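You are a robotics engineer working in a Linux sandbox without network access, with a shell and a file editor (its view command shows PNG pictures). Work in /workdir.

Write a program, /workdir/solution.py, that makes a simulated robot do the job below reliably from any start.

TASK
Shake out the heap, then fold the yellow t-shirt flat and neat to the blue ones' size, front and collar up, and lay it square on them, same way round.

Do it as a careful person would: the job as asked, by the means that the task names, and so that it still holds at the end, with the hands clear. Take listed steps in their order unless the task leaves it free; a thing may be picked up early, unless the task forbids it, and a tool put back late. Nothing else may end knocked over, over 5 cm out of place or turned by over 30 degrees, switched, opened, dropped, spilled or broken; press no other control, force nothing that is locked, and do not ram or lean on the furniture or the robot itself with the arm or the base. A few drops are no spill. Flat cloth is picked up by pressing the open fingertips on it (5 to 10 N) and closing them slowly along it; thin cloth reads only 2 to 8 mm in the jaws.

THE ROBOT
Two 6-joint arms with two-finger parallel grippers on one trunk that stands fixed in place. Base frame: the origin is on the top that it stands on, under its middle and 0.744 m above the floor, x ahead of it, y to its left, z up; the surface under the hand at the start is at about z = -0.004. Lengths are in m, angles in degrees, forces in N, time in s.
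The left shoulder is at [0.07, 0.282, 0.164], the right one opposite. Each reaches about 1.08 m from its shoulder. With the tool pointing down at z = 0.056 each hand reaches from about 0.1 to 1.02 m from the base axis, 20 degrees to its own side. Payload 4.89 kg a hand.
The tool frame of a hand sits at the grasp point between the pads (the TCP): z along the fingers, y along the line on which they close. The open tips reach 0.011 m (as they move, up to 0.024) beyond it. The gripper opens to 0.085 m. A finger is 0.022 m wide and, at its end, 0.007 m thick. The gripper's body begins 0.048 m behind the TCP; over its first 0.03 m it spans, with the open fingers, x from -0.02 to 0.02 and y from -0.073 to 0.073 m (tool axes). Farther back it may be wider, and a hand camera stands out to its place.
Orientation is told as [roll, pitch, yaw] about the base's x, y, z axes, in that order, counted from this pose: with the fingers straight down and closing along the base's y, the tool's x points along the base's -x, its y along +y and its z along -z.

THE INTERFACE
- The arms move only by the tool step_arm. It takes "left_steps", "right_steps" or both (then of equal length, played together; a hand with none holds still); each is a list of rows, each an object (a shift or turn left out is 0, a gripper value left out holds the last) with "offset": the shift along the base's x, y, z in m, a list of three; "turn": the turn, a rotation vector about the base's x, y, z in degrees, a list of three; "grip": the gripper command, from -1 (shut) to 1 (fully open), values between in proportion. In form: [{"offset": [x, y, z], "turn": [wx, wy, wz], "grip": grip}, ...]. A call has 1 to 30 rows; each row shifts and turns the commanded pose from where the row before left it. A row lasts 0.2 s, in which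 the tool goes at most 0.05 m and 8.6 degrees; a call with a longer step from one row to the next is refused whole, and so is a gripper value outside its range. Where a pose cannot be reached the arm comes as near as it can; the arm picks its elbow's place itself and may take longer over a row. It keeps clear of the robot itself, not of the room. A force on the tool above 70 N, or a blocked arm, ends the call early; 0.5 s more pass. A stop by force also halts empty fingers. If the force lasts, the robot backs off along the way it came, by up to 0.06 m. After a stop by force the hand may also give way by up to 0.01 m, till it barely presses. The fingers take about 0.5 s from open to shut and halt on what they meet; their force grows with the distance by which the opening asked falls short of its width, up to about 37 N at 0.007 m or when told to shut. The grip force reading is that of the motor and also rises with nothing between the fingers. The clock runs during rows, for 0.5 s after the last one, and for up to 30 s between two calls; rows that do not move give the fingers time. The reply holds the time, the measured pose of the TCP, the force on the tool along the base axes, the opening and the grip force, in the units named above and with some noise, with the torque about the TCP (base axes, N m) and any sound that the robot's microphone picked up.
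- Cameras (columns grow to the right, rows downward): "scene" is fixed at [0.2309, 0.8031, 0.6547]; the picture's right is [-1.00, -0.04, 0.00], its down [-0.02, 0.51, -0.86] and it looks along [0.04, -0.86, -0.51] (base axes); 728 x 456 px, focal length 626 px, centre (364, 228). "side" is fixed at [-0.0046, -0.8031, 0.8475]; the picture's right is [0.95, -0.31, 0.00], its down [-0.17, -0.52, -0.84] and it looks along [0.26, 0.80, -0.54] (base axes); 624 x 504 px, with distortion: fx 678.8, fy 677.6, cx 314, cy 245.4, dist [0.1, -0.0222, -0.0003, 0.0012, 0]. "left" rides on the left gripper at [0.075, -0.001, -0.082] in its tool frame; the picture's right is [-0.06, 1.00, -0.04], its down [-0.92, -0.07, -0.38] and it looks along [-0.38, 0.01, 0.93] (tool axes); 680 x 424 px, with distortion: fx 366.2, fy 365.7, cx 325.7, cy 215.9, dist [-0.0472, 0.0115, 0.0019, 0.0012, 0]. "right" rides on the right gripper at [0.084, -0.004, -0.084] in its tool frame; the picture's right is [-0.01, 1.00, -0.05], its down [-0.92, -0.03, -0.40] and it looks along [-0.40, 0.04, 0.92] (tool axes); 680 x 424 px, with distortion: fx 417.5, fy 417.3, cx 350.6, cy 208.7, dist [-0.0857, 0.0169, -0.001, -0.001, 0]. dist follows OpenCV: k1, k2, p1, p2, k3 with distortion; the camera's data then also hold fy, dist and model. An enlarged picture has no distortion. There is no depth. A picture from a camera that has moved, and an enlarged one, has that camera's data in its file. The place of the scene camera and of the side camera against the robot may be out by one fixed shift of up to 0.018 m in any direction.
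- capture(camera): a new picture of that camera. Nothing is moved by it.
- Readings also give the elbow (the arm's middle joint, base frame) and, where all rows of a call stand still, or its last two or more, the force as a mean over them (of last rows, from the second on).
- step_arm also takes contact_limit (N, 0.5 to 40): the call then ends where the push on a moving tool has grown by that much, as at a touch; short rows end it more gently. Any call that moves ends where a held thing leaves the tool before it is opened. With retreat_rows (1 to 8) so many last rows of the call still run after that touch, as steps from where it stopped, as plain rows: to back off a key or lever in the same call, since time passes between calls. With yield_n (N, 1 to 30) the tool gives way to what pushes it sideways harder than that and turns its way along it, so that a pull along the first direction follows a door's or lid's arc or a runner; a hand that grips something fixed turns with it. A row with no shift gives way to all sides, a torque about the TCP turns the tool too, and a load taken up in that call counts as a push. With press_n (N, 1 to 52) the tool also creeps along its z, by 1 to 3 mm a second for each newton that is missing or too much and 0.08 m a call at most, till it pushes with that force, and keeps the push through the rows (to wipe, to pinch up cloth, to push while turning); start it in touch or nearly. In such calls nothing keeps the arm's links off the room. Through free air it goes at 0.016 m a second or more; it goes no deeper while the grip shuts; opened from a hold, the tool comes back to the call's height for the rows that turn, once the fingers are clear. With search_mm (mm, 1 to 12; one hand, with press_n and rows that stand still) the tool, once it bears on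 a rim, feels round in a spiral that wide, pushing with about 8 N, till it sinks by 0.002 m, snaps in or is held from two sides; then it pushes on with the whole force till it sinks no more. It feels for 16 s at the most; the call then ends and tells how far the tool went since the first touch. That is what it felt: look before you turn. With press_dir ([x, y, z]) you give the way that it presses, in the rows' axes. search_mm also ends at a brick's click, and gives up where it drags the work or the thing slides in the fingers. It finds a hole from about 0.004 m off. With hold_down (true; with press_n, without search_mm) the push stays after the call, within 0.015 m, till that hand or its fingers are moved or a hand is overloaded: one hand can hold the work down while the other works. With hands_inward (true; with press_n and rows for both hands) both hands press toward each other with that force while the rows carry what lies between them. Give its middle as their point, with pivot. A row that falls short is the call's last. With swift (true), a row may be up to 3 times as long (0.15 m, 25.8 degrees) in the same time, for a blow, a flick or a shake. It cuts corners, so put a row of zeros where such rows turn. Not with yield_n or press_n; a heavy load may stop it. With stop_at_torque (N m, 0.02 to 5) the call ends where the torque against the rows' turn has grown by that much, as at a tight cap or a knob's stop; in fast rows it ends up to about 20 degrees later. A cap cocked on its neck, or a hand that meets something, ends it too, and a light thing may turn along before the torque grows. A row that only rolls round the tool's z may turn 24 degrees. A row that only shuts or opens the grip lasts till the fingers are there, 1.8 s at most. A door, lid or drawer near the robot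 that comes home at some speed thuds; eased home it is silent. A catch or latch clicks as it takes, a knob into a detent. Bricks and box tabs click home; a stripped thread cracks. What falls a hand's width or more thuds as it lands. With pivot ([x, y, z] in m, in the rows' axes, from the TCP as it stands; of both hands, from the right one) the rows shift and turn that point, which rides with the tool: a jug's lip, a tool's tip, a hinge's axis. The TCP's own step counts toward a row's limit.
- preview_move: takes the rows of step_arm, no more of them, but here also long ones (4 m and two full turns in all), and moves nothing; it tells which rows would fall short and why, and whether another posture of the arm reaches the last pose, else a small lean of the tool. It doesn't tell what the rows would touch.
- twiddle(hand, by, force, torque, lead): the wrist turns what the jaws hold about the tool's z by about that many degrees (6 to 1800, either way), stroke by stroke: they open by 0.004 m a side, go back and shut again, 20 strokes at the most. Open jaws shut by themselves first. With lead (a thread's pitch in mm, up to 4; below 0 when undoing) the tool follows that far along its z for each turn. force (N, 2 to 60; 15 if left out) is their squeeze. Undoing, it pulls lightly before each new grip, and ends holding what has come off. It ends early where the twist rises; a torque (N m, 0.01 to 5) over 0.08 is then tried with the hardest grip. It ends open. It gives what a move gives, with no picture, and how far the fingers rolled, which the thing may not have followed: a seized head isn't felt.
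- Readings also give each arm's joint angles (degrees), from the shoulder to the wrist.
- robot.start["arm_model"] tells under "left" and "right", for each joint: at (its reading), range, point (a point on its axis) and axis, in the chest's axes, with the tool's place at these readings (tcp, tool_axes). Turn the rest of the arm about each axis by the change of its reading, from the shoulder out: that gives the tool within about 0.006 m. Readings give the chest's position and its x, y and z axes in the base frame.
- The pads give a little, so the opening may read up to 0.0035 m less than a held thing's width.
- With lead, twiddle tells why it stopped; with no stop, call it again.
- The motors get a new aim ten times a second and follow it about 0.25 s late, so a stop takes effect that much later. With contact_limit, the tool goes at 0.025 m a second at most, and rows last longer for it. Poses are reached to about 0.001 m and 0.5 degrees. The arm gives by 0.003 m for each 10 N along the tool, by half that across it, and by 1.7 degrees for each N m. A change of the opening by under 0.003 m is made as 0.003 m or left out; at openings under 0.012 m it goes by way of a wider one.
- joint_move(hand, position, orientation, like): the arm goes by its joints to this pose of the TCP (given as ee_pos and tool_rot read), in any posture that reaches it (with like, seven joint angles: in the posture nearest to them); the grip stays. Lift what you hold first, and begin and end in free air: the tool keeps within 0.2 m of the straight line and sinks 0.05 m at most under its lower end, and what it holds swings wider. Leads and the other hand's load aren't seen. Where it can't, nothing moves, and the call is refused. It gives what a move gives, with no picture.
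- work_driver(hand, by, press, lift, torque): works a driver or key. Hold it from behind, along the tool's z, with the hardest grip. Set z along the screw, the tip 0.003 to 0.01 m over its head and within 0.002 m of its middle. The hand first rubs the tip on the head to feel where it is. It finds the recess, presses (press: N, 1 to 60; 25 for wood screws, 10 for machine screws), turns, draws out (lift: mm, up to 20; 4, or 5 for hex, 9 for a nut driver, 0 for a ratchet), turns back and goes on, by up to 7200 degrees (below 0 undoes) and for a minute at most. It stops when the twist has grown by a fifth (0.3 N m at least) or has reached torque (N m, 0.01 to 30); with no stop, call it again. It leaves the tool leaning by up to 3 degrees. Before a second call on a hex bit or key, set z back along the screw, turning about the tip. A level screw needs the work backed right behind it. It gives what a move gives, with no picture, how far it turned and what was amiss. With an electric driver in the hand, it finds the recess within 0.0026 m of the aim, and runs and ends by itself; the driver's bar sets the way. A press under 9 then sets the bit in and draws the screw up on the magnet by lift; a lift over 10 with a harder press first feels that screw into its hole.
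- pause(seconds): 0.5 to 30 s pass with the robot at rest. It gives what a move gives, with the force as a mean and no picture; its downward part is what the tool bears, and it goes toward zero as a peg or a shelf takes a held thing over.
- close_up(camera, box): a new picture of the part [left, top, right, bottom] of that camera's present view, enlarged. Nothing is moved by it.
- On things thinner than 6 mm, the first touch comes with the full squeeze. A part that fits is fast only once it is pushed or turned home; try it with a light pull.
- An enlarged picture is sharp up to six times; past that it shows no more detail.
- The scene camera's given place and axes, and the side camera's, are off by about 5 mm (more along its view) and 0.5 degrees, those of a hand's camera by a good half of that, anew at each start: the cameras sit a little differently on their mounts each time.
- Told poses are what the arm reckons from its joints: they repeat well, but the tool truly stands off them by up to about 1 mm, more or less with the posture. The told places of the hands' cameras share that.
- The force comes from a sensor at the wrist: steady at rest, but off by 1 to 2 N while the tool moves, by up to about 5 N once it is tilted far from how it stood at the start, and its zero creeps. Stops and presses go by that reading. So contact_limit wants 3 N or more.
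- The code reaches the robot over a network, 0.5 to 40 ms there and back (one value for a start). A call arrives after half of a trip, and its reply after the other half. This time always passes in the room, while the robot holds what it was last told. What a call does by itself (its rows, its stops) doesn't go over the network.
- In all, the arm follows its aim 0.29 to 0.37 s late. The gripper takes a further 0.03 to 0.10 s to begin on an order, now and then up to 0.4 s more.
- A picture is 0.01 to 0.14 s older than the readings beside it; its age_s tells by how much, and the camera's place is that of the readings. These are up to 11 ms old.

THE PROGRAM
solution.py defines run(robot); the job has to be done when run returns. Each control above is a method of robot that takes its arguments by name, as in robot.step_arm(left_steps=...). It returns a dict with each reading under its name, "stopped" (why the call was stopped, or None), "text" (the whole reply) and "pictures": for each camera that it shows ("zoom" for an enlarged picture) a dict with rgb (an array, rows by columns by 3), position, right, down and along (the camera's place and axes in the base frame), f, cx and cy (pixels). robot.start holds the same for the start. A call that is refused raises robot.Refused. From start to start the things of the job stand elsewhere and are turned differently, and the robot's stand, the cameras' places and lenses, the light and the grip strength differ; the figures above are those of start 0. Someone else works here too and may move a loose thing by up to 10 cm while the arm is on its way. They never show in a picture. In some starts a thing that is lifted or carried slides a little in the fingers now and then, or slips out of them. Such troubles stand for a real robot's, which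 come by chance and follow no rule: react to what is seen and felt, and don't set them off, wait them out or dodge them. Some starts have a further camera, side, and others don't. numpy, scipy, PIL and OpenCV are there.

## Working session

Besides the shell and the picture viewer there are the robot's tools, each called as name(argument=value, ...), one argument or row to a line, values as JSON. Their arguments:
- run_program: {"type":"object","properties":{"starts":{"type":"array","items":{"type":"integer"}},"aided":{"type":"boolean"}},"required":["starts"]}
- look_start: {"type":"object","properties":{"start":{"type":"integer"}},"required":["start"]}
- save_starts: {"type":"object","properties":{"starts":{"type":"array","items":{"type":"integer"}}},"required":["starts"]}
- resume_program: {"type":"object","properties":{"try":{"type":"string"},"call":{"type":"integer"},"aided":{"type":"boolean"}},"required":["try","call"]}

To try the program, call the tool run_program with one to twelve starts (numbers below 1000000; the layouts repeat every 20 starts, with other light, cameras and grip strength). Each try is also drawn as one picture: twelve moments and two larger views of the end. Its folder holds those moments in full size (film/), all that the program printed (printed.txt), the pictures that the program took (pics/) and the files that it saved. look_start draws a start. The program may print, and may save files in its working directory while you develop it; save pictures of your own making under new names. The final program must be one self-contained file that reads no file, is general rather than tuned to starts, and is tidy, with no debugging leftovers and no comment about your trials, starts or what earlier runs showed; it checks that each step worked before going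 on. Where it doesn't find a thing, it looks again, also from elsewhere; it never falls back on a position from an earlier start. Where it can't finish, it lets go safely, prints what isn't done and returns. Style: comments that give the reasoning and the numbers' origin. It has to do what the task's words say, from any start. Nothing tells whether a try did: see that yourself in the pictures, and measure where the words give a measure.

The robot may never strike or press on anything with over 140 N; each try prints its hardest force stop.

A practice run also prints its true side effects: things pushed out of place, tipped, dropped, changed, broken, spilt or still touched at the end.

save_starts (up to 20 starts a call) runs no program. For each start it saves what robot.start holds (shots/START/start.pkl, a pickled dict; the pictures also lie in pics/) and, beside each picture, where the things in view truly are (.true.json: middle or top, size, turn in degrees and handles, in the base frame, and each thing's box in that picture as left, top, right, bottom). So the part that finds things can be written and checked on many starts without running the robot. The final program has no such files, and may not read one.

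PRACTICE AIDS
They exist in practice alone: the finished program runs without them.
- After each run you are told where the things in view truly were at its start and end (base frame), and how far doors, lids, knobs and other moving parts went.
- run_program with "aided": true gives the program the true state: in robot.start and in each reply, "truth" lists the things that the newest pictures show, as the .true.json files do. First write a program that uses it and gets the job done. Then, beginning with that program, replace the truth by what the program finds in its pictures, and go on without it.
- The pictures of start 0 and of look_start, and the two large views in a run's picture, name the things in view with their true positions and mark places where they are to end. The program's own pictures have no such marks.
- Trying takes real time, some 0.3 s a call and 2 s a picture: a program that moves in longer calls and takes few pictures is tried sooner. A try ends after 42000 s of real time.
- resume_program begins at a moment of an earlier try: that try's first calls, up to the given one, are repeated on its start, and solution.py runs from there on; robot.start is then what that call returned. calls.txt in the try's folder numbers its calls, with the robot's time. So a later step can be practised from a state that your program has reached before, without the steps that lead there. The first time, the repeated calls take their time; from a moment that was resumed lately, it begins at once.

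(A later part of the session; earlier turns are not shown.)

```bash
cd /workdir && cat src/60_hands.py src/65_tracks.py src/67_places.py src/70_eyes.py
```

```text
# ---------------------------------------------------------------------------- handling cloth

def backed_off(stance, hands, back, up=0.0):
    """The stance with these hands drawn back along their fingers, and raised."""
    stance = np.array(stance)
    for i in map(HANDS.index, hands):
        stance[i, :3] += up * UP - back * tool_axes(stance[i])[:, 2]
    return stance


class Hands(Arms):
    """The moves that all steps are made of."""

    room = None

    def travel(self, goal, floor=0.16, openings=None):
        route = find_route(self.room, self.stance, goal, self.room.table_z + floor)
        # Swift rows cut corners, so each corner is given twice, which makes a row of rest.
        self.play(blend([route[0], *np.repeat(route[1:-1], 2, 0), route[-1]], TRAVEL_ROW), openings, swift=True)

    def follow(self, stances, row=PLAIN_ROW, openings=None):
        swift = {"swift": True} if row[0] > PLAIN_ROW[0] or row[1] > PLAIN_ROW[1] else {}
        self.play(blend([self.stance, *stances], row), openings, **swift)

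    def holds_cloth(self, hand, thickness=0.0005):
        return thickness < self.opening(hand) < 0.018

    def pinch(self, plan, floor=0.11, thickness=0.0005):
        """The inner finger holds the cloth still while the outer one sweeps its rim up. For that
        the hand moves inward by half of what the fingers close. Tells whether each hand has caught
        that thickness of cloth; if not, they have let go again."""
        above, at, shut = plan.stances[:3].copy()
        wide = {hand: 2 * np.linalg.norm(by_hand(shut - at)[hand][:2]) + 0.004 for hand in plan.hands}
        self.travel(above, floor, wide)
        unloaded = self.upward_forces()
        # The tips should press with 5 N at least, and the arm gives by 0.3 mm for each newton.
        for heights in ((0.022, 0.007, 0.0), [0.0], [0.0]):
            self.follow([backed_off(at, plan.hands, 0.0, up) for up in heights])
            lacking = np.clip(5 + unloaded - self.upward_forces(), 0, 5) * np.isin(HANDS, plan.hands)
            at[:, 2], shut[:, 2] = at[:, 2] - 0.0003 * lacking, shut[:, 2] - 0.0003 * lacking
            if lacking.max() < 3:
                break
        # The last squeeze drives cloth under the fingertips, so the hand eases off the table for it.
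        shares, rises = np.array([0.25, 0.5, 0.75, 1.0, 1.0]), (0, 0, 0, 0.002, 0.004)
        self.play([backed_off(at + (shut - at) * share, plan.hands, 0.0, up) for share, up in zip(shares, rises)],
                  {hand: wide[hand] * (1 - shares) for hand in plan.hands})
        if all(self.holds_cloth(hand, thickness) for hand in plan.hands):
            return True
        self.play([backed_off(shut + (at - shut) * share, plan.hands, 0.0, 0.004) for share in shares[:-1]],
                  {hand: wide[hand] * shares for hand in plan.hands})
        self.follow([above])
        return False

    def finish(self, plan, first, row, opening=RELEASE):
        """Follows the plan from this stance on, lets go, strokes the cloth flat and draws back."""
        self.follow(plan.stances[first:-2], row)
        self.follow(plan.stances[-3:], (0.025, 8.0), {hand: [max(RELEASE, opening / 2), opening] for hand in plan.hands})

    def stroke(self, track):
        """Brushes the fingertips along a track, if a hand can get there."""
        plan = plan_tracks(self.room, [track], self.stance, opening=RELEASE)
        if plan:
            self.travel(plan.stances[0], 0.09, {plan.hands[0]: RELEASE})
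            self.follow(plan.stances[1:], (0.03, 8.0))

    def shake(self):
        """Jerks the hands down and up, so that what clings together falls apart."""
        top = self.stance
        low = backed_off(top, filter(self.holds_cloth, HANDS), 0.0, -0.07)
        if self.room.is_free([top, low]):
            self.play([low, top] * 3, swift=True)

    def pull_taut(self):
        """Moves the hands apart until the cloth pulls, and gives the width at which it hangs straight."""
        def tips():
            return self.stance[:, :3] + SHUT_REACH * tool_axes(self.stance)[..., 2]

        apart = np.outer([1, -1], pose(unit(tips()[0] - tips()[1]), 0))
        way = self.stance + np.arange(1, 9)[:, None, None] * 0.005 * apart
        way = way[np.minimum.accumulate(self.room.clearance(by_hand(way))) > 0]
        self.play(way, contact_limit=3.0)
        return np.linalg.norm(tips()[0] - tips()[1]) - 0.015 * bool(self.reading["stopped"])

    def let_go(self):
        """Sets down whatever is held, right where the hands are, and draws them back from it."""
        holders = np.array([self.holds_cloth(hand) for hand in HANDS])
        for height in (0.08, 0.16, 0.3) if holders.any() else ():
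            low = self.stance.copy()
            low[holders & (low[:, 2] > height), 2] = height
            if self.room.is_free([self.stance, low]):
                self.follow([low])
                break
        shut = [hand for hand in HANDS if self.opening(hand) < 0.018]
        if shut:
            self.play([self.stance], {hand: 2 * RELEASE for hand in shut})
        down = [hand for hand, now in by_hand(self.stance).items() if now[2] < 0.1]
        if down:
            self.follow([backed_off(self.stance, down, 0.04, 0.03)])


# ---------------------------------------------------------------------------- the fingertips' tracks
# A Hold is a place on the cloth's rim, the direction out of the cloth there, how much cloth goes
# into the jaws, and how high over the table it lies.
Hold = collections.namedtuple("Hold", "rim out bite height", defaults=[0.0])
BITE = 0.028  # leaves over a centimetre between the pads even if the rim is misjudged by as much
FOLD_BITE = 0.036
BULGE = 0.008  # how far the round of a side fold stands out beyond its line


def held_point(hold):
    return hold.rim - (hold.bite - 0.002) * hold.out


def pinch_poses(hold, table_z):
    """Open with the outer finger 2 cm off the cloth, then shut. 2 mm under the top make 5 to 10 N."""
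    yaw, opening, top = heading(hold.out) - 90, hold.bite + 0.02, table_z + hold.height
    return [pose(held_point(hold) + (opening / 2 - 0.002) * hold.out, top - 0.002, yaw),
            pose(held_point(hold), top - 0.001, yaw)]


def fold_track(hold, point, inward, table_z, thickness):
    """Carries the rim in a low arc over a fold that is to run through point, and leans the
    fingers over so that the cloth in them falls the right way."""
    radius = (point - held_point(hold)) @ inward
    foot = held_point(hold) + radius * inward
    track = pinch_poses(hold, table_z)
    landing = 1 - 0.6 * thickness / radius  # the round of the fold takes up some cloth
    for ahead, up, lean in ((-0.6, 0.55, 0), (0.1, 0.75, 15), (0.7 * landing, 0.4, 35), (landing, 0, 45)):
        track.append(pose(foot + ahead * radius * inward, table_z + thickness + up * radius, track[0][3], lean * inward))
    return np.array(track + [track[-1] + pose(0.7 * hold.bite * inward, 0.003)])


def carrying_tracks(holds, table_z, ahead=None, stops=(), width=None):
    """Pinches at the holds, lifts them and carries them like a bar. On the way to the first stop it
    turns until the first hold is on the left of ahead; one hand alone turns its jaws that way.
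    A stop gives the bar's middle, its height over the table, and how far the hands lean ahead."""
    points = np.array([held_point(hold) for hold in holds])
    start, offsets = points.mean(0), points - points.mean(0)
    way = [(start - 0.04 * np.mean([hold.out for hold in holds], 0), 0.15, 0.0, np.zeros(2))]
    if stops:
        if len(holds) == 2:
            turn = wrap(heading(perp(ahead)) - heading(offsets[0]))
        else:
            turn = wrap(heading(ahead) - heading(holds[0].out), 180)
        way += [(start + share * (stops[0][0] - start), stops[0][1], share * turn, np.zeros(2)) for share in (0.33, 0.67)]
        way += [(middle, height, turn, lean * ahead) for middle, height, lean in stops]
    return np.array([pinch_poses(hold, table_z)
                     + [pose(placed(offset, middle, direction(turn)), table_z + height, heading(hold.out) - 90 + turn, lean)
                        for middle, height, turn, lean in way]
                     for hold, offset in zip(holds, offsets if width is None else unit(offsets) * width / 2)])


def laying_tracks(holds, hanging, end, ahead, table_z, width=None):
    """Lets the shirt hang free, then lays it down along a slope of 45 degrees that ends at end.
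    The slope is 3 cm longer than the shirt, which draws out the end that touches first."""
    top, start = hanging + 0.05, end - (hanging + 0.03) * ahead
    stops = [(start, top, 0), ((start + end) / 2, top / 2, 15), (end, 0.012, 30), (end + 0.7 * BITE * ahead, 0.01, 30)]
    return carrying_tracks(holds, table_z, ahead, stops, width)


def side_fold_tracks(shirt, side, width, table_z, mask=None):
    """Folds one side in by its hem and by the outermost point of its sleeve. Without a mask, the
    shirt is taken to lie just as its outline does; that serves to foresee the move."""
    out = side * perp(shirt.down)
    rims = on_shirt(shirt, np.array([HEM - [0.02, 0], CUFF]) * [1, side])
    if mask is not None:
        rim = outline(mask)
        rims = [rim_near(mask, rims[0], out), rim_near(mask, rim[rim @ out > (rim @ out).max() - 0.012].mean(0), out)]
    return [fold_track(Hold(rim, out, BITE), shirt.neck + (width / 2 - BULGE) * out, -out, table_z, 0.014) for rim in rims]


def cuff_track(shirt, side, width, top, mask):
    """Strokes along a sleeve that has been folded in since the mask was taken. The fingers rise
    toward the end, so that they leave the cuff behind."""
    out = side * perp(shirt.down)
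    bend = rim_near(mask, on_shirt(shirt, CUFF * [1, side]), out, 0.15)
    bend -= 2 * ((bend - shirt.neck) @ out - (width / 2 - BULGE)) * out
    return [pose(bend + before * out, top + up, heading(out))
            for before, up in ((0.1, 0.045), (0.1, 0), (0.025, 0), (-0.035, 0.016))]


def end_holds(parcel, out, bite, mask):
    """Holds 2 cm inside both corners of one end, the left one first, equally far from the middle."""
    ends = placed([[parcel.length / 2, side * (parcel.width / 2 - 0.021)] for side in (1, -1)], parcel.middle, out)
    rims = ends if mask is None else [rim_near(mask, end, out) for end in ends]
    return [Hold(rim, out, np.clip(bite + (rim - end) @ out, 0.02, 0.06)) for rim, end in zip(rims, ends)]


def half_fold_tracks(strip, table_z, mask=None):
    """Lays the hem a little beyond the collar. Lifting the shirt by this fold rolls the hem back by
    some 2 cm, so that it is hidden under the collar in the end."""
    line = strip.middle + 0.012 * strip.up
    return [fold_track(hold, line, strip.up, table_z, 0.022) for hold in end_holds(strip, -strip.up, BITE, mask)]


def stacking_tracks(parcel, pile, table_z, mask=None):
    """Lifts the folded shirt by its fold and lays it down the other way up. The collar and the hem
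    hang a little down the pile's side and are drawn up over its edge as the hands swing away from
    there, which keeps the shirt taut."""
    holds, ahead = end_holds(parcel, -parcel.up, FOLD_BITE, mask)[::-1], -pile.up
    hanging, edge = parcel.length - FOLD_BITE, pile.middle - parcel.length / 2 * ahead
    stops = [(edge - 0.03 * ahead, PILE_HEIGHT + hanging + 0.04, 0)]
    for angle, short, lean in ((-3, 0.015, 0), (30, 0.015, 15), (60, 0.007, 10), (85, -0.002, 0)):
        up, forward = (hanging - short) * direction(angle)
        stops.append((edge + forward * ahead, PILE_HEIGHT + up, lean))
    stops.append((stops[-1][0] + 0.7 * FOLD_BITE * ahead, PILE_HEIGHT + 0.012, 0))
    return carrying_tracks(holds, table_z, ahead, stops)


# ---------------------------------------------------------------------------- where to lay the shirt
# The free table is hardly larger than the shirt, and both hands can work close together only in
# some directions. So the shirt is always laid where the moves that follow are possible.
Place = collections.namedtuple("Place", "cost origin along")
LINE_LENGTH = 0.49  # the shirt's diagonal, less the bite: so far it hangs down from one corner
WORK_MIDDLE = np.array([0.38, 0.05])  # both hands reach there equally well
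IMPOSSIBLE = 90.0  # the cost of a move without a plan; easy ones cost under 10


def rank_places(room, stance, footprint, moves, rounds=1, spread=15.0):
    """The Places for a footprint whose costs lie within spread of the best, in order. moves(origin, along)
    lists the tracks of the moves that are to follow. They are planned for the roomiest places of each
    direction, and in further rounds for places near the best ones."""
    rim = rim_points(np.array(footprint))[0][::2]
    middle, random = rim.mean(0), np.random.default_rng(0)

    def crowding(centres, turn):
        gaps = sample(room.space, centres[..., None, :] + placed(rim - middle, 0, direction(turn))).min(-1)
        return (np.maximum(0.05 - gaps, 0) / 0.02) ** 2 + 3 * np.linalg.norm(centres - WORK_MIDDLE, axis=-1)

    def cost_of(spot, bound):
        cost, along = crowding(spot[:2], spot[2]), direction(spot[2])
        for tracks in moves(placed(-middle, spot[:2], along), along):
            plan = cost < bound and plan_tracks(room, tracks, stance, limit=min(IMPOSSIBLE, bound - cost))
            cost += plan.cost if plan else IMPOSSIBLE
        return cost

    centres = MAP_XY[::20, ::20][room.space[::20, ::20] > 0.08].astype(float)
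    spots = np.array([[*centre, turn] for turn in range(0, 360, 15) for centre in centres[np.argsort(crowding(centres, turn))[:2]]])
    costs, scatter = [], np.array([0.025, 0.025, 7.0])  # about how closely the shirt can be laid
    for _ in range(rounds):
        for spot in spots[len(costs):]:
            costs.append(cost_of(spot, min(costs, default=np.inf) + spread))
        best = spots[np.argsort(costs)[np.arange(30) ** 2 // 70]]
        spots = np.vstack([spots, best + scatter * random.normal(size=best.shape) * random.uniform(0.3, 1.2, (30, 1))])
    # A place is only as good as its neighbours, since the shirt may land on any of them.
    spots, costs = spots[:len(costs)], np.minimum(costs, min(costs) + IMPOSSIBLE)
    near = np.exp(-((wrap(spots[:, None] - spots) / scatter) ** 2).sum(-1))
    means = near @ costs / near.sum(1)
    return [Place(means[i], placed(-middle, spots[i, :2], direction(spots[i, 2])), direction(spots[i, 2]))
            for i in np.argsort(means) if costs[i] < costs.min() + spread]


def line_places(room, stance, pile):
    """For the shirt drawn out from one corner, which comes to lie at the origin."""
    def moves(origin, along):
        ends = [Hold(origin + 0.02 * along, along, BITE), Hold(origin - 0.46 * along, -along, BITE)]
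        return [carrying_tracks(ends, room.table_z)]

    return rank_places(room, stance, [[0.06, 0], [-0.25, 0.09], [-0.52, 0.04], [-0.52, -0.04], [-0.25, -0.09]], moves)


def spread_places(room, stance, pile):
    """For the shirt laid down by two far corners, with the origin between them. Its hem or its
    shoulders come to lie at the other side; they are taken next."""
    def moves(origin, along):
        pairs = [[(-0.31, -0.14), (-0.31, 0.14)], [(-0.3, -0.01), (-0.13, 0.21)], [(-0.13, -0.21), (-0.3, 0.01)]]
        return [carrying_tracks([Hold(rim, perp(unit(pair[1] - pair[0])), BITE) for rim in pair], room.table_z)
                for pair in placed(pairs, origin, along)]

    half = np.array([[0, 0.21], [-0.13, 0.22], [-0.32, 0.15]])
    return rank_places(room, stance, np.vstack([half, half[::-1] * [1, -1]]), moves)


def flat_places(room, stance, pile):
    """For the flat shirt that is to be taken up once more by its hem. Cramped ones will do too."""
    def moves(origin, along):
        return [carrying_tracks([Hold(rim, along, BITE) for rim in placed([HEM, HEM * [1, -1]], origin, along)], room.table_z)]

    return rank_places(room, stance, OUTLINE, moves, spread=60.0)


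def strip_of(shirt, width):
    """The Parcel that the flat shirt makes once its sides are folded in."""
    return Parcel(on_shirt(shirt, [HEM[0] / 2, 0]), -shirt.down, HEM[0] * shirt.size, width)


def halved(strip):
    """The Parcel that a strip makes once its hem is folded up, to 12 mm beyond its collar."""
    return strip._replace(middle=strip.middle + (strip.length / 4 + 0.01) * strip.up, length=strip.length / 2 + 0.004)


def folding_moves(shirt, pile, table_z, mask=None):
    """The tracks of all moves from the flat shirt to the pile, as they are to be expected."""
    strip = strip_of(shirt, pile.width)
    return [half_fold_tracks(strip, table_z), stacking_tracks(halved(strip), pile, table_z),
            *(side_fold_tracks(shirt, side, pile.width, table_z, mask) for side in (1, -1))]


def folding_places(room, stance, pile):
    """For the flat shirt that is to be folded and stacked from there."""
    def moves(origin, along):
        return folding_moves(Shirt(origin, along, 1.0, None, None), pile, room.table_z)

    return rank_places(room, stance, OUTLINE, moves, 6)


# ---------------------------------------------------------------------------- looking round

def hull_of(points, extra):
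    """The convex polygon round these points, wider by extra all round."""
    points = cv2.convexHull(np.float32(points)) + extra * direction(np.arange(0, 360, 45))
    return cv2.convexHull(np.float32(points).reshape(-1, 2))[:, 0].astype(float)


class Observer(Hands):
    """Finds the table, the pile and the shirt with the hands' cameras."""

    def __init__(self, robot):
        super().__init__(robot)
        self.first_stance = self.stance
        self.cameras = {h: HandCamera(robot.start["pictures"][h], now) for h, now in by_hand(self.stance).items()}
        self.camera_errors = {hand: np.zeros(3) for hand in HANDS}  # from the told place to the true one, in tool axes
        self.pile, self.pile_moved = None, False
        self.shirt_area = None  # points that span the place where the shirt should lie now

    def view_from(self, hand, stance, height=0.0):
        self.travel(stance, 0.12, {hand: FULL_OPEN})
        picture, poses = self.robot.capture(camera=hand)["pictures"][hand], by_hand(self.measured())
        place = picture["position"] + tool_axes(poses[hand]) @ self.camera_errors[hand]
        return View(dict(picture, position=place), hand, poses, self.room.table_z + height)

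    def look(self, points, height=0.004, extra=0.035):
        """A View of the place that these points span, or None if no camera can be brought over it."""
        hand, stance = plan_look(self.room, self.cameras, self.stance, hull_of(points, extra))
        return hand and self.view_from(hand, stance, height)

    def calibrate(self, hand, xy):
        """A camera's error shifts all that it sees one way, and the other way once it is turned half round."""
        stances = plan_half_turn(self.room, self.cameras[hand], hand, self.stance, xy)
        if stances is not None:
            one, other = (self.view_from(hand, stance) for stance in stances)
            self.camera_errors[hand] += shift_between(one, other) / 2 @ tool_axes(one.poses[hand])[:2]

    def search(self, what, find, expected, height):
        """Looks where a thing is expected, then over the whole table, until a view shows all of it."""
        areas = [[(x, y - 0.15), (x, y + 0.15), (x + 0.3, y)] for y in (0.0, -0.35, 0.35) for x in (0.03, 0.3)]
        for area in areas if expected is None else [expected] + areas:
            found = []
            while len(found) < 3:
                view = self.look(area, height, 0.035 + 0.015 * len(found))
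                mask = view and find(view)
                if mask is None:
                    break
                area = outline(mask)
                if (sample(np.float32(grow(view.seen, -7) | grow(FEET, 20)), area) < 0.5).sum() < 8:
                    return view, mask
                found.append((view, mask))
            if found:
                return max(found, key=lambda sight: sight[1].sum())
        raise Failed(f"{what} is nowhere to be seen")

    def shirt_in(self, view):
        table = self.room.table(0.25) & view.seen
        table &= ~grow(grow(FEET, 6) & (blur(view.colours()[..., 2], 1.0) < 0.3), 3)  # bare metal isn't warm
        blue = find_blue(view, table)
        # The print on the yellow shirt has some blue too, but no patch of it is 5 cm across.
        pile = blue & (grow(grow(blue, -12), 24) | polygon_mask(corners_of(self.pile, 0.03)))
        self.pile_moved |= area_of(pile & ~polygon_mask(corners_of(self.pile, 0.04))) > 0.001
        return find_shirt(view, table & ~grow(pile, 3), self.room.grain)

    def pile_in(self, view):
        mask = filled(largest_part(find_blue(view, self.room.table(0.3) & view.seen & ~FEET)))
        return mask if area_of(mask) > 0.01 else None  # far more than the blue in the print

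    def find_the_shirt(self, height=0.004):
        view, mask = self.search("the yellow shirt", self.shirt_in, self.shirt_area, height)
        self.shirt_area = outline(mask)
        if self.pile_moved:
            self.find_the_pile()
            # As long as the shirt may hide a part of the pile, its new place isn't known for sure.
            self.pile_moved = (mask & polygon_mask(corners_of(self.pile, 0.01))).any()
        return view, mask

    def find_the_pile(self):
        expected = None if self.pile is None else corners_of(self.pile)
        self.pile = fit_pile(*self.search("the blue pile", self.pile_in, expected, PILE_HEIGHT))
        self.room.space = depth_inside(self.room.table() & ~FEET & ~polygon_mask(corners_of(self.pile)))

    def find_the_table(self):
        """The wall shows in the hands' first pictures. A look into the far left corner confirms it,
        and shows where the table ends on the left."""
        views = [View(self.cameras[hand].picture, hand, by_hand(self.first_stance), 0.0) for hand in HANDS]
        normal, distance, length = find_table_edge(views, np.arange(-50, 50, 0.5))
        if length < 0.1:  # too little of it is in sight, so only the place of the hands is known to be free
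            normal, distance = direction(0.0), self.first_stance[:, 0].max() + 0.1
        self.room = Room(normal, distance)
        corner = self.look(placed([[distance, 0.2], [distance, 0.6], [0.3, 0.6]], 0, normal), 0.0)
        views += [corner] if corner else []
        normal, distance, length = find_table_edge(views, np.arange(-50, 50, 0.5))
        if length >= 0.1:
            self.room = Room(normal, distance)
        _, distance, length = find_table_edge(views, [heading(self.room.grain)])
        if length >= 0.05:
            self.room.left_edge = max(self.room.left_edge, distance)

    def touch_the_table(self, shirt_mask):
        """Feels the table's height, at a bare spot near the shirt."""
        bare = MAP_XY[::10, ::10][np.minimum(self.room.space, -depth_inside(shirt_mask))[::10, ::10] > 0.09]
        for spot in bare[np.argsort(np.linalg.norm(bare - WORK_MIDDLE, axis=1))]:
            hand = "left" if spot[1] > 0 else "right"
            # The stand's height varies by 1 cm, so the tips go from 1.6 cm over its level to as far under it.
            way = [pose(spot, tip_reach(0.04) + z, heading(spot - BASE[hand][:2])) for z in (0.04, 0.016, -0.016)]
            stances = with_idle_hand(self.room, hand, way, self.stance)
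            if stances is not None and self.room.is_free(stances[:2], MARGIN):
                self.travel(stances[0], 0.16, {hand: 0.04})
                self.follow(stances[1:2])
                self.play(blend(stances[1:], (0.004, 1.0)), hands=[hand], contact_limit=4.0)
                if self.reading["stopped"]:
                    self.room.table_z = by_hand(self.stance)[hand][2] - tip_reach(0.04)
                    self.follow(stances[:1])
                    return
                self.follow(stances[:1])
        raise Failed("the table's top can't be felt")

    def survey(self):
        self.find_the_table()
        self.find_the_pile()
        self.touch_the_table(self.find_the_shirt()[1])
        for hand in HANDS:
            self.calibrate(hand, self.shirt_area.mean(0))
```

```bash
cd /workdir && cat dev/build.sh dev/proxy.py dev/wrap.py dev/res.py dev/show.sh dev/seen.py dev/caps.py dev/ends.py; ls runs | tail -15; ls dev
```

```text
cd /workdir && cat src/*.py dev/proxy.py dev/wrap.py "$@" > solution.py && python3 -c "import ast;ast.parse(open('/workdir/solution.py').read())"

import os, pickle, time
def start_no(): return int(os.getcwd().split('start')[-1].split('_')[0])
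class Proxy:
    def __init__(s, r):
        s.r = r; s.start = r.start; s.Refused = r.Refused; s.t0 = time.time(); s.n = 0; s.f = open('log.txt', 'w'); s.last = r.start; s.tag = ''
        s.truth = {}; s.note(r.start)
        pickle.dump(r.start, open('start.pkl', 'wb'))
    def note(s, r):
        tr = r.get('truth') or []
        for t in tr:
            if 'yellow' in t['name']: s.truth['shirt'] = t
        bl = sorted([t for t in tr if 'blue' in t['name']], key=lambda t: -t['top_z'])
        if bl: s.truth['pile'] = bl[0]
    def log(s, *a): print(f'[{time.time()-s.t0:5.0f} {s.last["time_s"]:6.1f} #{s.n}]', *a, flush=True, file=s.f)
    def step_arm(s, **kw):
        r = s.last = s.r.step_arm(**kw); s.n += 1
        n = len(kw.get('left_steps') or kw.get('right_steps'))
        extra = [l for l in r['text'].split('\n') if not l.startswith(('time_s', 'left_', 'right_', 'chest', 'left joints', 'right joints'))]
        s.log(f'  {n}r', *[f'{k}={v}' for k, v in kw.items() if 'steps' not in k], *[f"{h[0]}:{r[h+'_ee_pos']} F{r[h+'_ft_force']} o{r[h+'_opening']*1000:.1f}".replace(', ', ',') for h in HANDS], *extra)
        return r
    def preview_move(s, **kw):
        s.n += 1; return s.r.preview_move(**kw)
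    def pause(s, **kw):
        s.n += 1; s.last = s.r.pause(**kw); return s.last
    def capture(s, camera):
        r = s.r.capture(camera=camera); s.n += 1; s.note(r)
        with open(f'cap_{s.n:03d}_{camera}_{s.tag}.pkl', 'wb') as f: pickle.dump({'pic': r['pictures'][camera], 'truth': r.get('truth'), 'last': {k: v for k, v in s.last.items() if k != 'pictures'}}, f)
        t = s.truth.get('shirt')
        s.log('  cap', camera, s.tag, *([t['own_corners'], t['neck'], t['lies_open'], t['top_z']] if t and r.get('truth') else []))
        return r
    def snap(s, tag, *cams):
        old, s.tag = s.tag, tag
        for c in cams or ('scene', 'side'):
            if c in s.start['pictures'] or c in HANDS or not s.start['pictures']: s.capture(c)
        s.tag = old
    def close_up(s, camera, box):
        r = s.r.close_up(camera=camera, box=box); s.n += 1
        with open(f'cap_{s.n:03d}_{camera}_zoom{s.tag}.pkl', 'wb') as f: pickle.dump({'pic': r['pictures']['zoom'], 'truth': r.get('truth'), 'last': {k: v for k, v in s.last.items() if k != 'pictures'}}, f)
        s.log('  zoom', camera, box, r['pictures']['zoom']['rgb'].shape)
        return r

# ---- development wrapper: logs and keeps what the program saw
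import traceback
_run = run
def _short(x):
    if isinstance(x, np.ndarray): return np.round(x, 3).tolist() if x.size < 13 else f'<{x.shape}>'
    if isinstance(x, (float, np.floating)): return round(float(x), 3)
    if isinstance(x, (tuple, list)): return [_short(y) for y in x] if len(x) < 8 else f'<{len(x)}>'
    return x if isinstance(x, (int, str, bool, type(None), np.bool_)) else type(x).__name__
def run(robot):
    robot = Proxy(robot); G = globals(); state = {}
    def traced(owner, name, tag=False):
        f = G[name] if owner is None else getattr(owner, name)
        def g(*a, **k):
            t = time.process_time()
            if tag: robot.tag = name; robot.log('>>', name, *[_short(x) for x in a[1:] if not isinstance(x, View) and not (isinstance(x, np.ndarray) and x.size > 12)])
            try: r = f(*a, **k)
            except Exception as e: robot.log('!!', name, repr(e)); raise
            robot.log('==', name, _short(r), f'cpu {time.process_time() - t:.1f}'); return r
        G.__setitem__(name, g) if owner is None else setattr(owner, name, g)
    for n in TRACE_F: traced(None, n)
    for n in TRACE_M: traced(Folder, n)
    for n in TRACE_T: traced(Folder, n, True)
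    old = Folder.search
    def search(self, what, *a):
        v, m = old(self, what, *a); state['self'] = self
        with open(f'seen_{robot.n:03d}_{what.split()[1]}_{robot.tag}.pkl', 'wb') as f:
            pickle.dump(dict(pic=v.picture, hand=v.hand, poses=v.poses, height=self.room.table_z + a[-1], mask=np.packbits(m), truth=dict(robot.truth), stance=self.stance, pile=self.pile and tuple(self.pile),
                             room=(self.room.wall_normal, self.room.wall_distance, self.room.left_edge, self.room.table_z)), f)
        if robot.last['time_s'] - robot.start['time_s'] > SIM_LIMIT or os.path.exists('/workdir/STOP'): raise KeyboardInterrupt
        return v, m
    Folder.search = search
    for n, cams in SNAPS.items():
        def mk(f, n=n, cams=cams):
            def g(self, *a, **k):
                try: return f(self, *a, **k)
                finally: robot.snap(n, *cams)
            return g
        setattr(Folder, n, mk(getattr(Folder, n)))
    follow = Folder.follow
    def follow2(self, *a, **k):
        follow(self, *a, **k)
        if robot.tag == 'stack' and robot.truth and (self.holds_cloth('left') or len(a) > 2): robot.snap('stage', 'right')
    Folder.follow = follow2
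    if ONCE: Folder.work = lambda self: (self.insist(self.survey, 3, 300), self.fold_and_check())
    try:
        G.get('dev_run', _run)(robot)
        if 'dev_run' not in G and 'oblique' in G: oblique(state['self'], robot, state['self'].pile.middle, 0.04, 'obl')
    except KeyboardInterrupt: robot.log('TIME LIMIT')
    except Exception: robot.log('EXC', traceback.format_exc())
    robot.log('END')
TRACE_F = ['shift_between', 'find_collar', 'fit_pile', 'crease_area', 'folded_square', 'check_on_pile']
TRACE_M = ['best_laying', 'pull_taut', 'ready_to_fold', 'pinch']
TRACE_T = ['calibrate', 'draw_out', 'spread_by_ends', 'lay_flat', 'free_the_hands', 'fold', 'stack']
SNAPS = {}
SIM_LIMIT = 380
ONCE = True

import glob
def setup(robot, tr, call):
    f = [f for f in sorted(glob.glob(f'/workdir/runs/{tr}/seen_*yellow*')) if int(f.split('seen_')[1][:3]) <= call][-1]; d = pickle.load(open(f, 'rb'))
    robot.last = robot.pause(seconds=0.5); robot.start = dict(robot.last, pictures={h: robot.capture(h)['pictures'][h] for h in HANDS})
    robot.start['pictures'].update({c: 1 for c in ('scene', 'side') if c in pickle.load(open(f'/workdir/runs/{tr}/start.pkl', 'rb')).get('pictures', {})})
    b = Folder(robot); b.room = Room(*d['room'][:2]); b.room.left_edge, b.room.table_z = d['room'][2:]; b.pile = Parcel(*d['pile'])
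    b.room.space = depth_inside(b.room.table() & ~FEET & ~polygon_mask(corners_of(b.pile)))
    b.shirt_area = outline(np.unpackbits(d['mask'])[:MAP_XY[..., 0].size].reshape(MAP_XY.shape[:2]) > 0)
    return b
def oblique(b, robot, xy, z, tag, n=2):
    """low views of a place, for judging the thickness"""
    done = []
    for a in (0, 90, 180, 270, 45, 135, 225, 315):
        for hand in HANDS[::-1]:
            if a in done or len(done) >= n: continue
            t = np.array([*xy, z]); d = direction(heading(b.pile.up) + a)
            p = b.cameras[hand].aimed(np.array([t + [*(0.24 * d), 0.17]]), t, [wrap(heading(-d))])
            if b.room.arm_clearance(hand, p)[1][0] < 0.015: continue
            st = with_idle_hand(b.room, hand, p, b.stance, 0.15)
            if st is None: continue
            b.travel(st[0], 0.16, {hand: FULL_OPEN}); robot.snap(tag, hand); done.append(a)
cd /workdir; R=$(ls -d runs/* | tail -n 1); date; cut -c1-${W:-200} $R/log.txt | grep -v ' cap \|r swift\|r l:'
python3 dev/seen.py ${1:-4} 0.3 1.6 $R/seen_*yellow*; cp my/m.png my/m1.png
F=$(ls $R/cap_* | grep "${2:-zzz}"); if [ -n "$F" ]; then python3 dev/caps.py 4 480 $F; python3 -c "
import cv2,numpy as np
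a,b=cv2.imread('my/m1.png'),cv2.imread('my/m.png'); w=max(a.shape[1],b.shape[1]); cv2.imwrite('my/m.png',np.vstack([np.pad(x,((0,0),(0,w-x.shape[1]),(0,0))) for x in (a,b)]))"; fi
# viewer for seen_*.pkl: COLS R SCALE files -> my/m.png
exec(open('/workdir/dev/lib.py').read())
def load_seen(f):
    d=pickle.load(open(f,'rb')); v=View(d['pic'],d['hand'],d['poses'],d['height'])
    m=np.unpackbits(d['mask'])[:MAP_XY[...,0].size].reshape(MAP_XY.shape[:2])>0
    return v,m,d
def room_of(d):
    r=Room(*d['room'][:2]); r.left_edge,r.table_z=d['room'][2:]
    if d['pile']: r.space=depth_inside(r.table()&~FEET&~polygon_mask(corners_of(Parcel(*d['pile']))))
    return r
def draw(f,R,S,fit=True,mask=None,vd=None):
    v,m,d=vd or load_seen(f)
    if mask is not None: m=mask
    o=outline(m); c=(o.min(0)+o.max(0))/2
    n=int(2*R/CELL*S); g=(np.arange(n)+0.5)/n*2*R-R
    xy=np.stack(np.meshgrid(c[0]-g,c[1]-g,indexing='ij'),-1)
    px=project(v.picture,np.dstack([xy,np.full((n,n),d['height'])])).astype(np.float32)
    im=cv2.remap(v.picture['rgb'],px,None,cv2.INTER_CUBIC)
    P=lambda p: np.round(((c-np.asarray(p)[...,:2]+R)/(2*R)*n)[...,::-1]).astype(np.int32)
    for p in P(o)[::2]: cv2.circle(im,tuple(map(int,p)),0,(255,0,0),-1)
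    txt=re.sub(r'.*runs/\d+_start|\.pkl|seen_|yellow_','',f)
    if 'yellow' in f and fit:
        s=fit_shirt(m); t2=f'a{area_of(m):.3f} m{s.matched.sum()} s{s.size:.2f} F{int(front_is_up(v,m,s))}'
        if s.matched.sum()>60:
            for p,k in zip(P(on_shirt(s,RIM)),s.matched): cv2.circle(im,tuple(map(int,p)),1,(0,255,0) if k else (0,0,0),-1)
        cv2.putText(im,t2,(3,n-5),0,0.42,(255,255,255),1)
    t=d['truth'].get('shirt')
    if t:
        for p,col in zip(t['own_corners']+[t['neck']],[(255,0,0),(255,0,255),(0,200,0),(0,255,255),(0,0,255)]): cv2.circle(im,tuple(map(int,P(p))),4,col,1)
    cv2.putText(im,txt,(3,12),0,0.42,(255,255,255),1)
    return im
if __name__=='__main__':
    grid([draw(f,float(sys.argv[2]),float(sys.argv[3])) for f in sys.argv[4:]],int(sys.argv[1]))
import sys, glob, pickle, re, numpy as np, cv2
sys.path.insert(0,'/workdir/dev')
from vis0 import project
def tile(f, w, marks=True):
    d=pickle.load(open(f,'rb')); im=d['pic']['rgb'].copy()
    if marks:
      for t in d.get('truth') or []:
        if 'own_corners' in t:
            for p,c in zip(t['own_corners']+[t['neck']],[(255,0,0),(255,0,255),(0,255,0),(0,255,255),(0,0,255)]):
                uv=project(d['pic'],p)
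                if np.isfinite(uv).all(): cv2.circle(im,tuple(int(v) for v in uv),4,c,1)
    im=cv2.resize(im,(w,int(w*im.shape[0]/im.shape[1])),interpolation=cv2.INTER_AREA if w<im.shape[1] else cv2.INTER_CUBIC)
    h=int(w*0.624); out=np.zeros((h,w,3),np.uint8)
    if im.shape[0]>h+2: im=cv2.resize(im,(int(w*h/im.shape[0]),h))
    out[:im.shape[0],:im.shape[1]]=im[:h]
    cv2.putText(out,re.sub(r'.*runs/|\.pkl|cap_','',f),(3,14),0,0.5,(255,0,0),1)
    return out
def grid(T,cols,out='my/m.png'):
    h=max(t.shape[0] for t in T); w=max(t.shape[1] for t in T)
    T=[np.pad(t,((0,h-t.shape[0]),(0,w-t.shape[1]),(0,0))) for t in T]
    while len(T)%cols: T.append(np.zeros_like(T[0]))
    cv2.imwrite(out,np.vstack([np.hstack(T[i:i+cols]) for i in range(0,len(T),cols)])[...,::-1])
if __name__=='__main__':
    grid([tile(f,int(sys.argv[2])) for f in sys.argv[3:]],int(sys.argv[1]))
# final views of a batch: top view with pile outline + oblique views
exec(open('/workdir/dev/seen.py').read().split("if __name__")[0])
T=[]
for run in sorted(sys.argv[1:]):
    F=[f for f in sorted(glob.glob(f'{run}/seen_*yellow_stack*')) if pickle.load(open(f,'rb'))['height']>0.03]
    for f in F:
        v,m,d=load_seen(f); P=Parcel(*d['pile']); n=380; R=0.16; g=(np.arange(n)+0.5)/n*2*R-R
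        xy=placed(np.stack(np.meshgrid(-g,-g,indexing='ij'),-1),P.middle,P.up)
        im=cv2.remap(v.picture['rgb'],project(v.picture,np.dstack([xy,np.full((n,n),d['height'])])).astype(np.float32),None,cv2.INTER_CUBIC)
        A=np.array([P.up,perp(P.up)]).T; rel=lambda x:(np.asarray(x)[...,:2]-P.middle)@A
        px=lambda p: np.round((R-rel(p))/(2*R)*n)[...,::-1].astype(np.int32)
        cv2.polylines(im,[px(corners_of(P))],True,(0,0,255))
        for p in px(outline(m))[::2]: cv2.circle(im,tuple(map(int,p)),0,(255,0,0),-1)
        p=fit_parcel(m,P.up); t=d['truth'].get('shirt'); b=d['truth'].get('pile')
        pr=np.median((print_of(v,m)-p.middle-p.length/2*p.up)@A,0)
        print(f[5:27],'mid',rel(p.middle),'turn',round(wrap(heading(p.up)-heading(P.up)),1),'dsize',np.array([p.length-P.length,p.width-P.width]),'corner',np.abs((corners_of(p)-corners_of(P))@A).max().round(3),'fill',round(area_of(m)/p.length/p.width,2),'print',pr,*(['thick',round(t['top_z']-b['top_z'],3),'neck',rel(t['neck']),'hem',rel(t['own_corners'][:2])[:,0],'cen',rel(t['centre'])-rel(b['centre'])] if t and b else []))
        cv2.putText(im,f[9:27],(3,12),0,0.45,(255,255,255),1); T.append(im)
        O=sorted(glob.glob(f'{run}/cap_*obl.pkl')) if f==F[-1] else []
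        if O: 
            o=[cv2.resize(pickle.load(open(x,'rb'))['pic']['rgb'][::-1,::-1][100:,20:-20],(380,190),interpolation=cv2.INTER_AREA) for x in O]; T.append(np.vstack(o))
grid(T,4)
027_start92
028_start92
029_start92
030_start101
030_start103
030_start104
030_start105
030_start106
030_start108
030_start110
030_start111
030_start112
030_start113
030_start115
030_start116
base0.py
base1.py
build.sh
caps.py
e1.py
e10.py
e11.py
e12.py
e13.py
e14.py
e15.py
e16.py
e17.py
e2.py
e3.py
e4.py
e5.py
e6.py
e7.py
e8.py
e9.py
ed.py
ends.py
fake.py
fit.py
foldlines.py
folds.py
hmap.py
layouts.pkl
layouts.py
lg.sh
lib.py
lib_tail.py
maps.py
mont.py
old44.py
pinches.py
proxy.py
r.py
r45.py
replay.py
res.py
seen.py
seg.py
show.sh
t1.py
t10.py
t11.py
t12.py
t13.py
t14.py
t15.py
t16.py
t17.py
t18.py
t19.py
t2.py
t20.py
t21.py
t22.py
t23.py
t24.py
t25.py
t26.py
t27.py
t28.py
t29.py
t3.py
t30.py
t31.py
t32.py
t33.py
t34.py
t35.py
t36.py
t37.py
t38.py
t39.py
t4.py
t5.py
t6.py
t7.py
t8.py
t9.py
vis0.py
wrap.py
```

```bash
cd /workdir && cat runs/030_start103/printed.txt; cut -c1-330 runs/030_start103/log.txt | grep -v ' cap ' | grep -n -i -B3 -A1 'reach' | cut -c1-420 | head -90
```

```text
Trying again: a pose was out of reach
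Trying again: a pose was out of reach
Trying again: a pose was out of reach
Trying again: the folded shirt measures 0.395 by 0.239 m, not 0.406 by 0.175 m
Trying again: the folded shirt measures 0.396 by 0.239 m, not 0.406 by 0.175 m
111-[ 1759  191.6 #85] == ready_to_fold False cpu 0.0
112-[ 1759  191.6 #85] >> lay_flat [[0.386, -0.226], [-0.393, 0.92], 0.943, '<(168,)>', '<(168,)>'] True
113-[ 1759  191.6 #85] == best_laying [[2.995, ['left', 'right'], '<(11, 2, 6)>'], [[[[0.112, 0.091], [-0.393, 0.92], 0.028, 0.0], [[0.369, 0.193], [-0.393, 0.92], 0.028, 0.0]], [0.263, 0.128], [-0.349, 0.937]]] cpu 0.5
114:[ 1761  194.0 #86]   15r swift=True l:[0.3204,0.0261,0.4798] F[0.2,0.3,0.0] o48.0 r:[0.2489,0.0463,0.177] F[0.3,-0.3,-0.2] o47.6 left hand out of reach, approached as far as the arm can: row 3 (row 3: the arm would meet the other arm; short by 0.008 m and 1.0 degrees)
115:[ 1762  194.9 #87]   30r swift=True l:[0.3204,0.0258,0.4789] F[0.1,0.5,0.4] o48.0 r:[0.2608,0.0579,0.1723] F[-0.9,0.0,0.2] o47.6 left hand out of reach, approached as far as the arm can: row 1 (row 1: the arm would meet the other arm; short by 0.006 m and 1.0 degrees)
116:[ 1763  195.9 #88]   30r swift=True l:[0.3186,0.0268,0.4761] F[-0.1,0.4,0.6] o48.0 r:[0.2746,0.0688,0.1669] F[-0.5,-0.1,0.2] o47.6 left hand out of reach, approached as far as the arm can: row 1 (row 1: the arm would meet the other arm; short by 0.01 m and 2.0 degrees)
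117:[ 1763  195.9 #88] !! pinch Failed('a pose was out of reach')
118:[ 1763  195.9 #88] !! lay_flat Failed('a pose was out of reach')
119-[ 1763  195.9 #88] >> free_the_hands
120-[ 1763  195.9 #88] == free_the_hands [0.0, 0.0] cpu 0.0
121:[ 1764  197.3 #89]   10r swift=True l:[0.3028,0.0187,0.4946] F[0.0,-0.2,0.0] o48.0 r:[0.2534,0.0596,0.176] F[0.0,0.5,0.6] o85.2 left hand out of reach, approached as far as the arm can: row 3 (row 3: the arm would meet the other arm; short by 0.064 m and 9.0 degrees)
122:[ 1766  198.4 #90]   30r swift=True l:[0.3031,0.022,0.4941] F[0.1,0.0,0.2] o48.0 r:[0.2495,0.056,0.1817] F[-0.4,0.2,0.1] o85.2 left hand out of reach, approached as far as the arm can: row 2 (row 2: the arm would meet the other arm; short by 0.006 m and 1.0 degrees)
123:[ 1767  199.3 #91]   30r swift=True l:[0.303,0.0222,0.4942] F[0.2,0.1,-0.1] o48.0 r:[0.2502,0.0568,0.1807] F[-0.3,0.3,-0.1] o85.2 left hand out of reach, approached as far as the arm can: row 1 (row 1: the arm would meet the other arm; short by 0.012 m and 2.0 degrees)
124-[ 1767  199.3 #91] >> free_the_hands
125-[ 1767  199.3 #91] == free_the_hands [0.0, 0.0] cpu 0.0
126:[ 1768  200.3 #92]   5r swift=True l:[0.2885,0.0046,0.4888] F[0.3,0.0,-0.2] o85.2 r:[0.2502,0.0569,0.1808] F[-0.1,0.7,-0.3] o85.2 right hand out of reach, approached as far as the arm can: row 1 (row 1: the arm would meet the other arm; short by 0.092 m and 8.0 degrees)
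127:[ 1769  201.4 #93]   25r swift=True l:[0.2861,0.0006,0.4866] F[0.1,0.3,-0.2] o85.2 r:[0.2608,0.0342,0.1842] F[-0.8,0.4,-0.2] o85.2 right hand out of reach, approached as far as the arm can: row 2 (row 2: the arm would meet the other arm; short by 0.013 m and 1.0 degrees)
128:[ 1770  202.3 #94]   24r swift=True l:[0.2861,0.0005,0.4875] F[0.5,-0.1,-0.3] o85.2 r:[0.2625,0.0321,0.184] F[-0.7,0.7,-0.4] o85.2 right hand out of reach, approached as far as the arm can: row 1 (row 1: the arm would meet the other arm; short by 0.009 m and 1.0 degrees)
129-[ 1770  202.3 #94] >> free_the_hands
130-[ 1770  202.3 #94] == free_the_hands [0.0, 0.0] cpu 0.0
131:[ 1771  203.3 #95]   4r swift=True l:[0.3013,-0.0205,0.5185] F[0.4,0.4,-0.1] o85.2 r:[0.2578,0.0246,0.1869] F[0.0,0.8,0.0] o85.2 right hand out of reach, approached as far as the arm can: row 1 (row 1: the arm would meet the other arm; short by 0.054 m and 5.0 degrees)
132-[ 1774  206.6 #96]   13r swift=True l:[0.3976,0.0153,0.3853] F[0.1,1.3,1.4] o85.2 r:[0.1626,-0.1378,0.2496] F[-0.4,0.3,0.3] o85.2
```

```bash
cd /workdir && grep -h -i 'reach' runs/030_start1*/log.txt | sed 's/l:\[/\n   l:[/' | cut -c1-700 | head -60
```

```text
[   68   48.9 #25]   16r swift=True 
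   l:[0.0035,0.4477,0.3985] F[-1.1,0.7,0.3] o84.8 r:[0.0578,0.0771,0.4003] F[-0.7,-0.4,0.5] o85.3 left hand out of reach, approached as far as the arm can: row 15 (row 15: joint 1 at its end (1 is at the shoulder); short by 0.013 m and 1.0 degrees)
[   69   49.7 #26]   6r swift=True 
   l:[0.0018,0.4466,0.3978] F[-0.9,0.9,0.3] o84.8 r:[0.0579,0.077,0.4003] F[-0.6,-0.7,0.2] o85.3 left hand out of reach, approached as far as the arm can: row 1 (row 1: joint 1 at its end (1 is at the shoulder); short by 0.015 m and 1.0 degrees)
[   70   50.5 #27]   6r swift=True 
   l:[0.001,0.4457,0.3966] F[-1.1,0.7,0.7] o84.8 r:[0.0578,0.0782,0.4003] F[-0.3,-0.6,-0.1] o85.3 left hand out of reach, approached as far as the arm can: row 1 (row 1: joint 1 at its end (1 is at the shoulder); short by 0.014 m and 1.0 degrees)
[ 1761  194.0 #86]   15r swift=True 
   l:[0.3204,0.0261,0.4798] F[0.2,0.3,0.0] o48.0 r:[0.2489,0.0463,0.177] F[0.3,-0.3,-0.2] o47.6 left hand out of reach, approached as far as the arm can: row 3 (row 3: the arm would meet the other arm; short by 0.008 m and 1.0 degrees)
[ 1762  194.9 #87]   30r swift=True 
   l:[0.3204,0.0258,0.4789] F[0.1,0.5,0.4] o48.0 r:[0.2608,0.0579,0.1723] F[-0.9,0.0,0.2] o47.6 left hand out of reach, approached as far as the arm can: row 1 (row 1: the arm would meet the other arm; short by 0.006 m and 1.0 degrees)
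[ 1763  195.9 #88]   30r swift=True 
   l:[0.3186,0.0268,0.4761] F[-0.1,0.4,0.6] o48.0 r:[0.2746,0.0688,0.1669] F[-0.5,-0.1,0.2] o47.6 left hand out of reach, approached as far as the arm can: row 1 (row 1: the arm would meet the other arm; short by 0.01 m and 2.0 degrees)
[ 1763  195.9 #88] !! pinch Failed('a pose was out of reach')
[ 1763  195.9 #88] !! lay_flat Failed('a pose was out of reach')
[ 1764  197.3 #89]   10r swift=True 
   l:[0.3028,0.0187,0.4946] F[0.0,-0.2,0.0] o48.0 r:[0.2534,0.0596,0.176] F[0.0,0.5,0.6] o85.2 left hand out of reach, approached as far as the arm can: row 3 (row 3: the arm would meet the other arm; short by 0.064 m and 9.0 degrees)
[ 1766  198.4 #90]   30r swift=True 
   l:[0.3031,0.022,0.4941] F[0.1,0.0,0.2] o48.0 r:[0.2495,0.056,0.1817] F[-0.4,0.2,0.1] o85.2 left hand out of reach, approached as far as the arm can: row 2 (row 2: the arm would meet the other arm; short by 0.006 m and 1.0 degrees)
[ 1767  199.3 #91]   30r swift=True 
   l:[0.303,0.0222,0.4942] F[0.2,0.1,-0.1] o48.0 r:[0.2502,0.0568,0.1807] F[-0.3,0.3,-0.1] o85.2 left hand out of reach, approached as far as the arm can: row 1 (row 1: the arm would meet the other arm; short by 0.012 m and 2.0 degrees)
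[ 1768  200.3 #92]   5r swift=True 
   l:[0.2885,0.0046,0.4888] F[0.3,0.0,-0.2] o85.2 r:[0.2502,0.0569,0.1808] F[-0.1,0.7,-0.3] o85.2 right hand out of reach, approached as far as the arm can: row 1 (row 1: the arm would meet the other arm; short by 0.092 m and 8.0 degrees)
[ 1769  201.4 #93]   25r swift=True 
   l:[0.2861,0.0006,0.4866] F[0.1,0.3,-0.2] o85.2 r:[0.2608,0.0342,0.1842] F[-0.8,0.4,-0.2] o85.2 right hand out of reach, approached as far as the arm can: row 2 (row 2: the arm would meet the other arm; short by 0.013 m and 1.0 degrees)
[ 1770  202.3 #94]   24r swift=True 
   l:[0.2861,0.0005,0.4875] F[0.5,-0.1,-0.3] o85.2 r:[0.2625,0.0321,0.184] F[-0.7,0.7,-0.4] o85.2 right hand out of reach, approached as far as the arm can: row 1 (row 1: the arm would meet the other arm; short by 0.009 m and 1.0 degrees)
[ 1771  203.3 #95]   4r swift=True 
   l:[0.3013,-0.0205,0.5185] F[0.4,0.4,-0.1] o85.2 r:[0.2578,0.0246,0.1869] F[0.0,0.8,0.0] o85.2 right hand out of reach, approached as far as the arm can: row 1 (row 1: the arm would meet the other arm; short by 0.054 m and 5.0 degrees)
```

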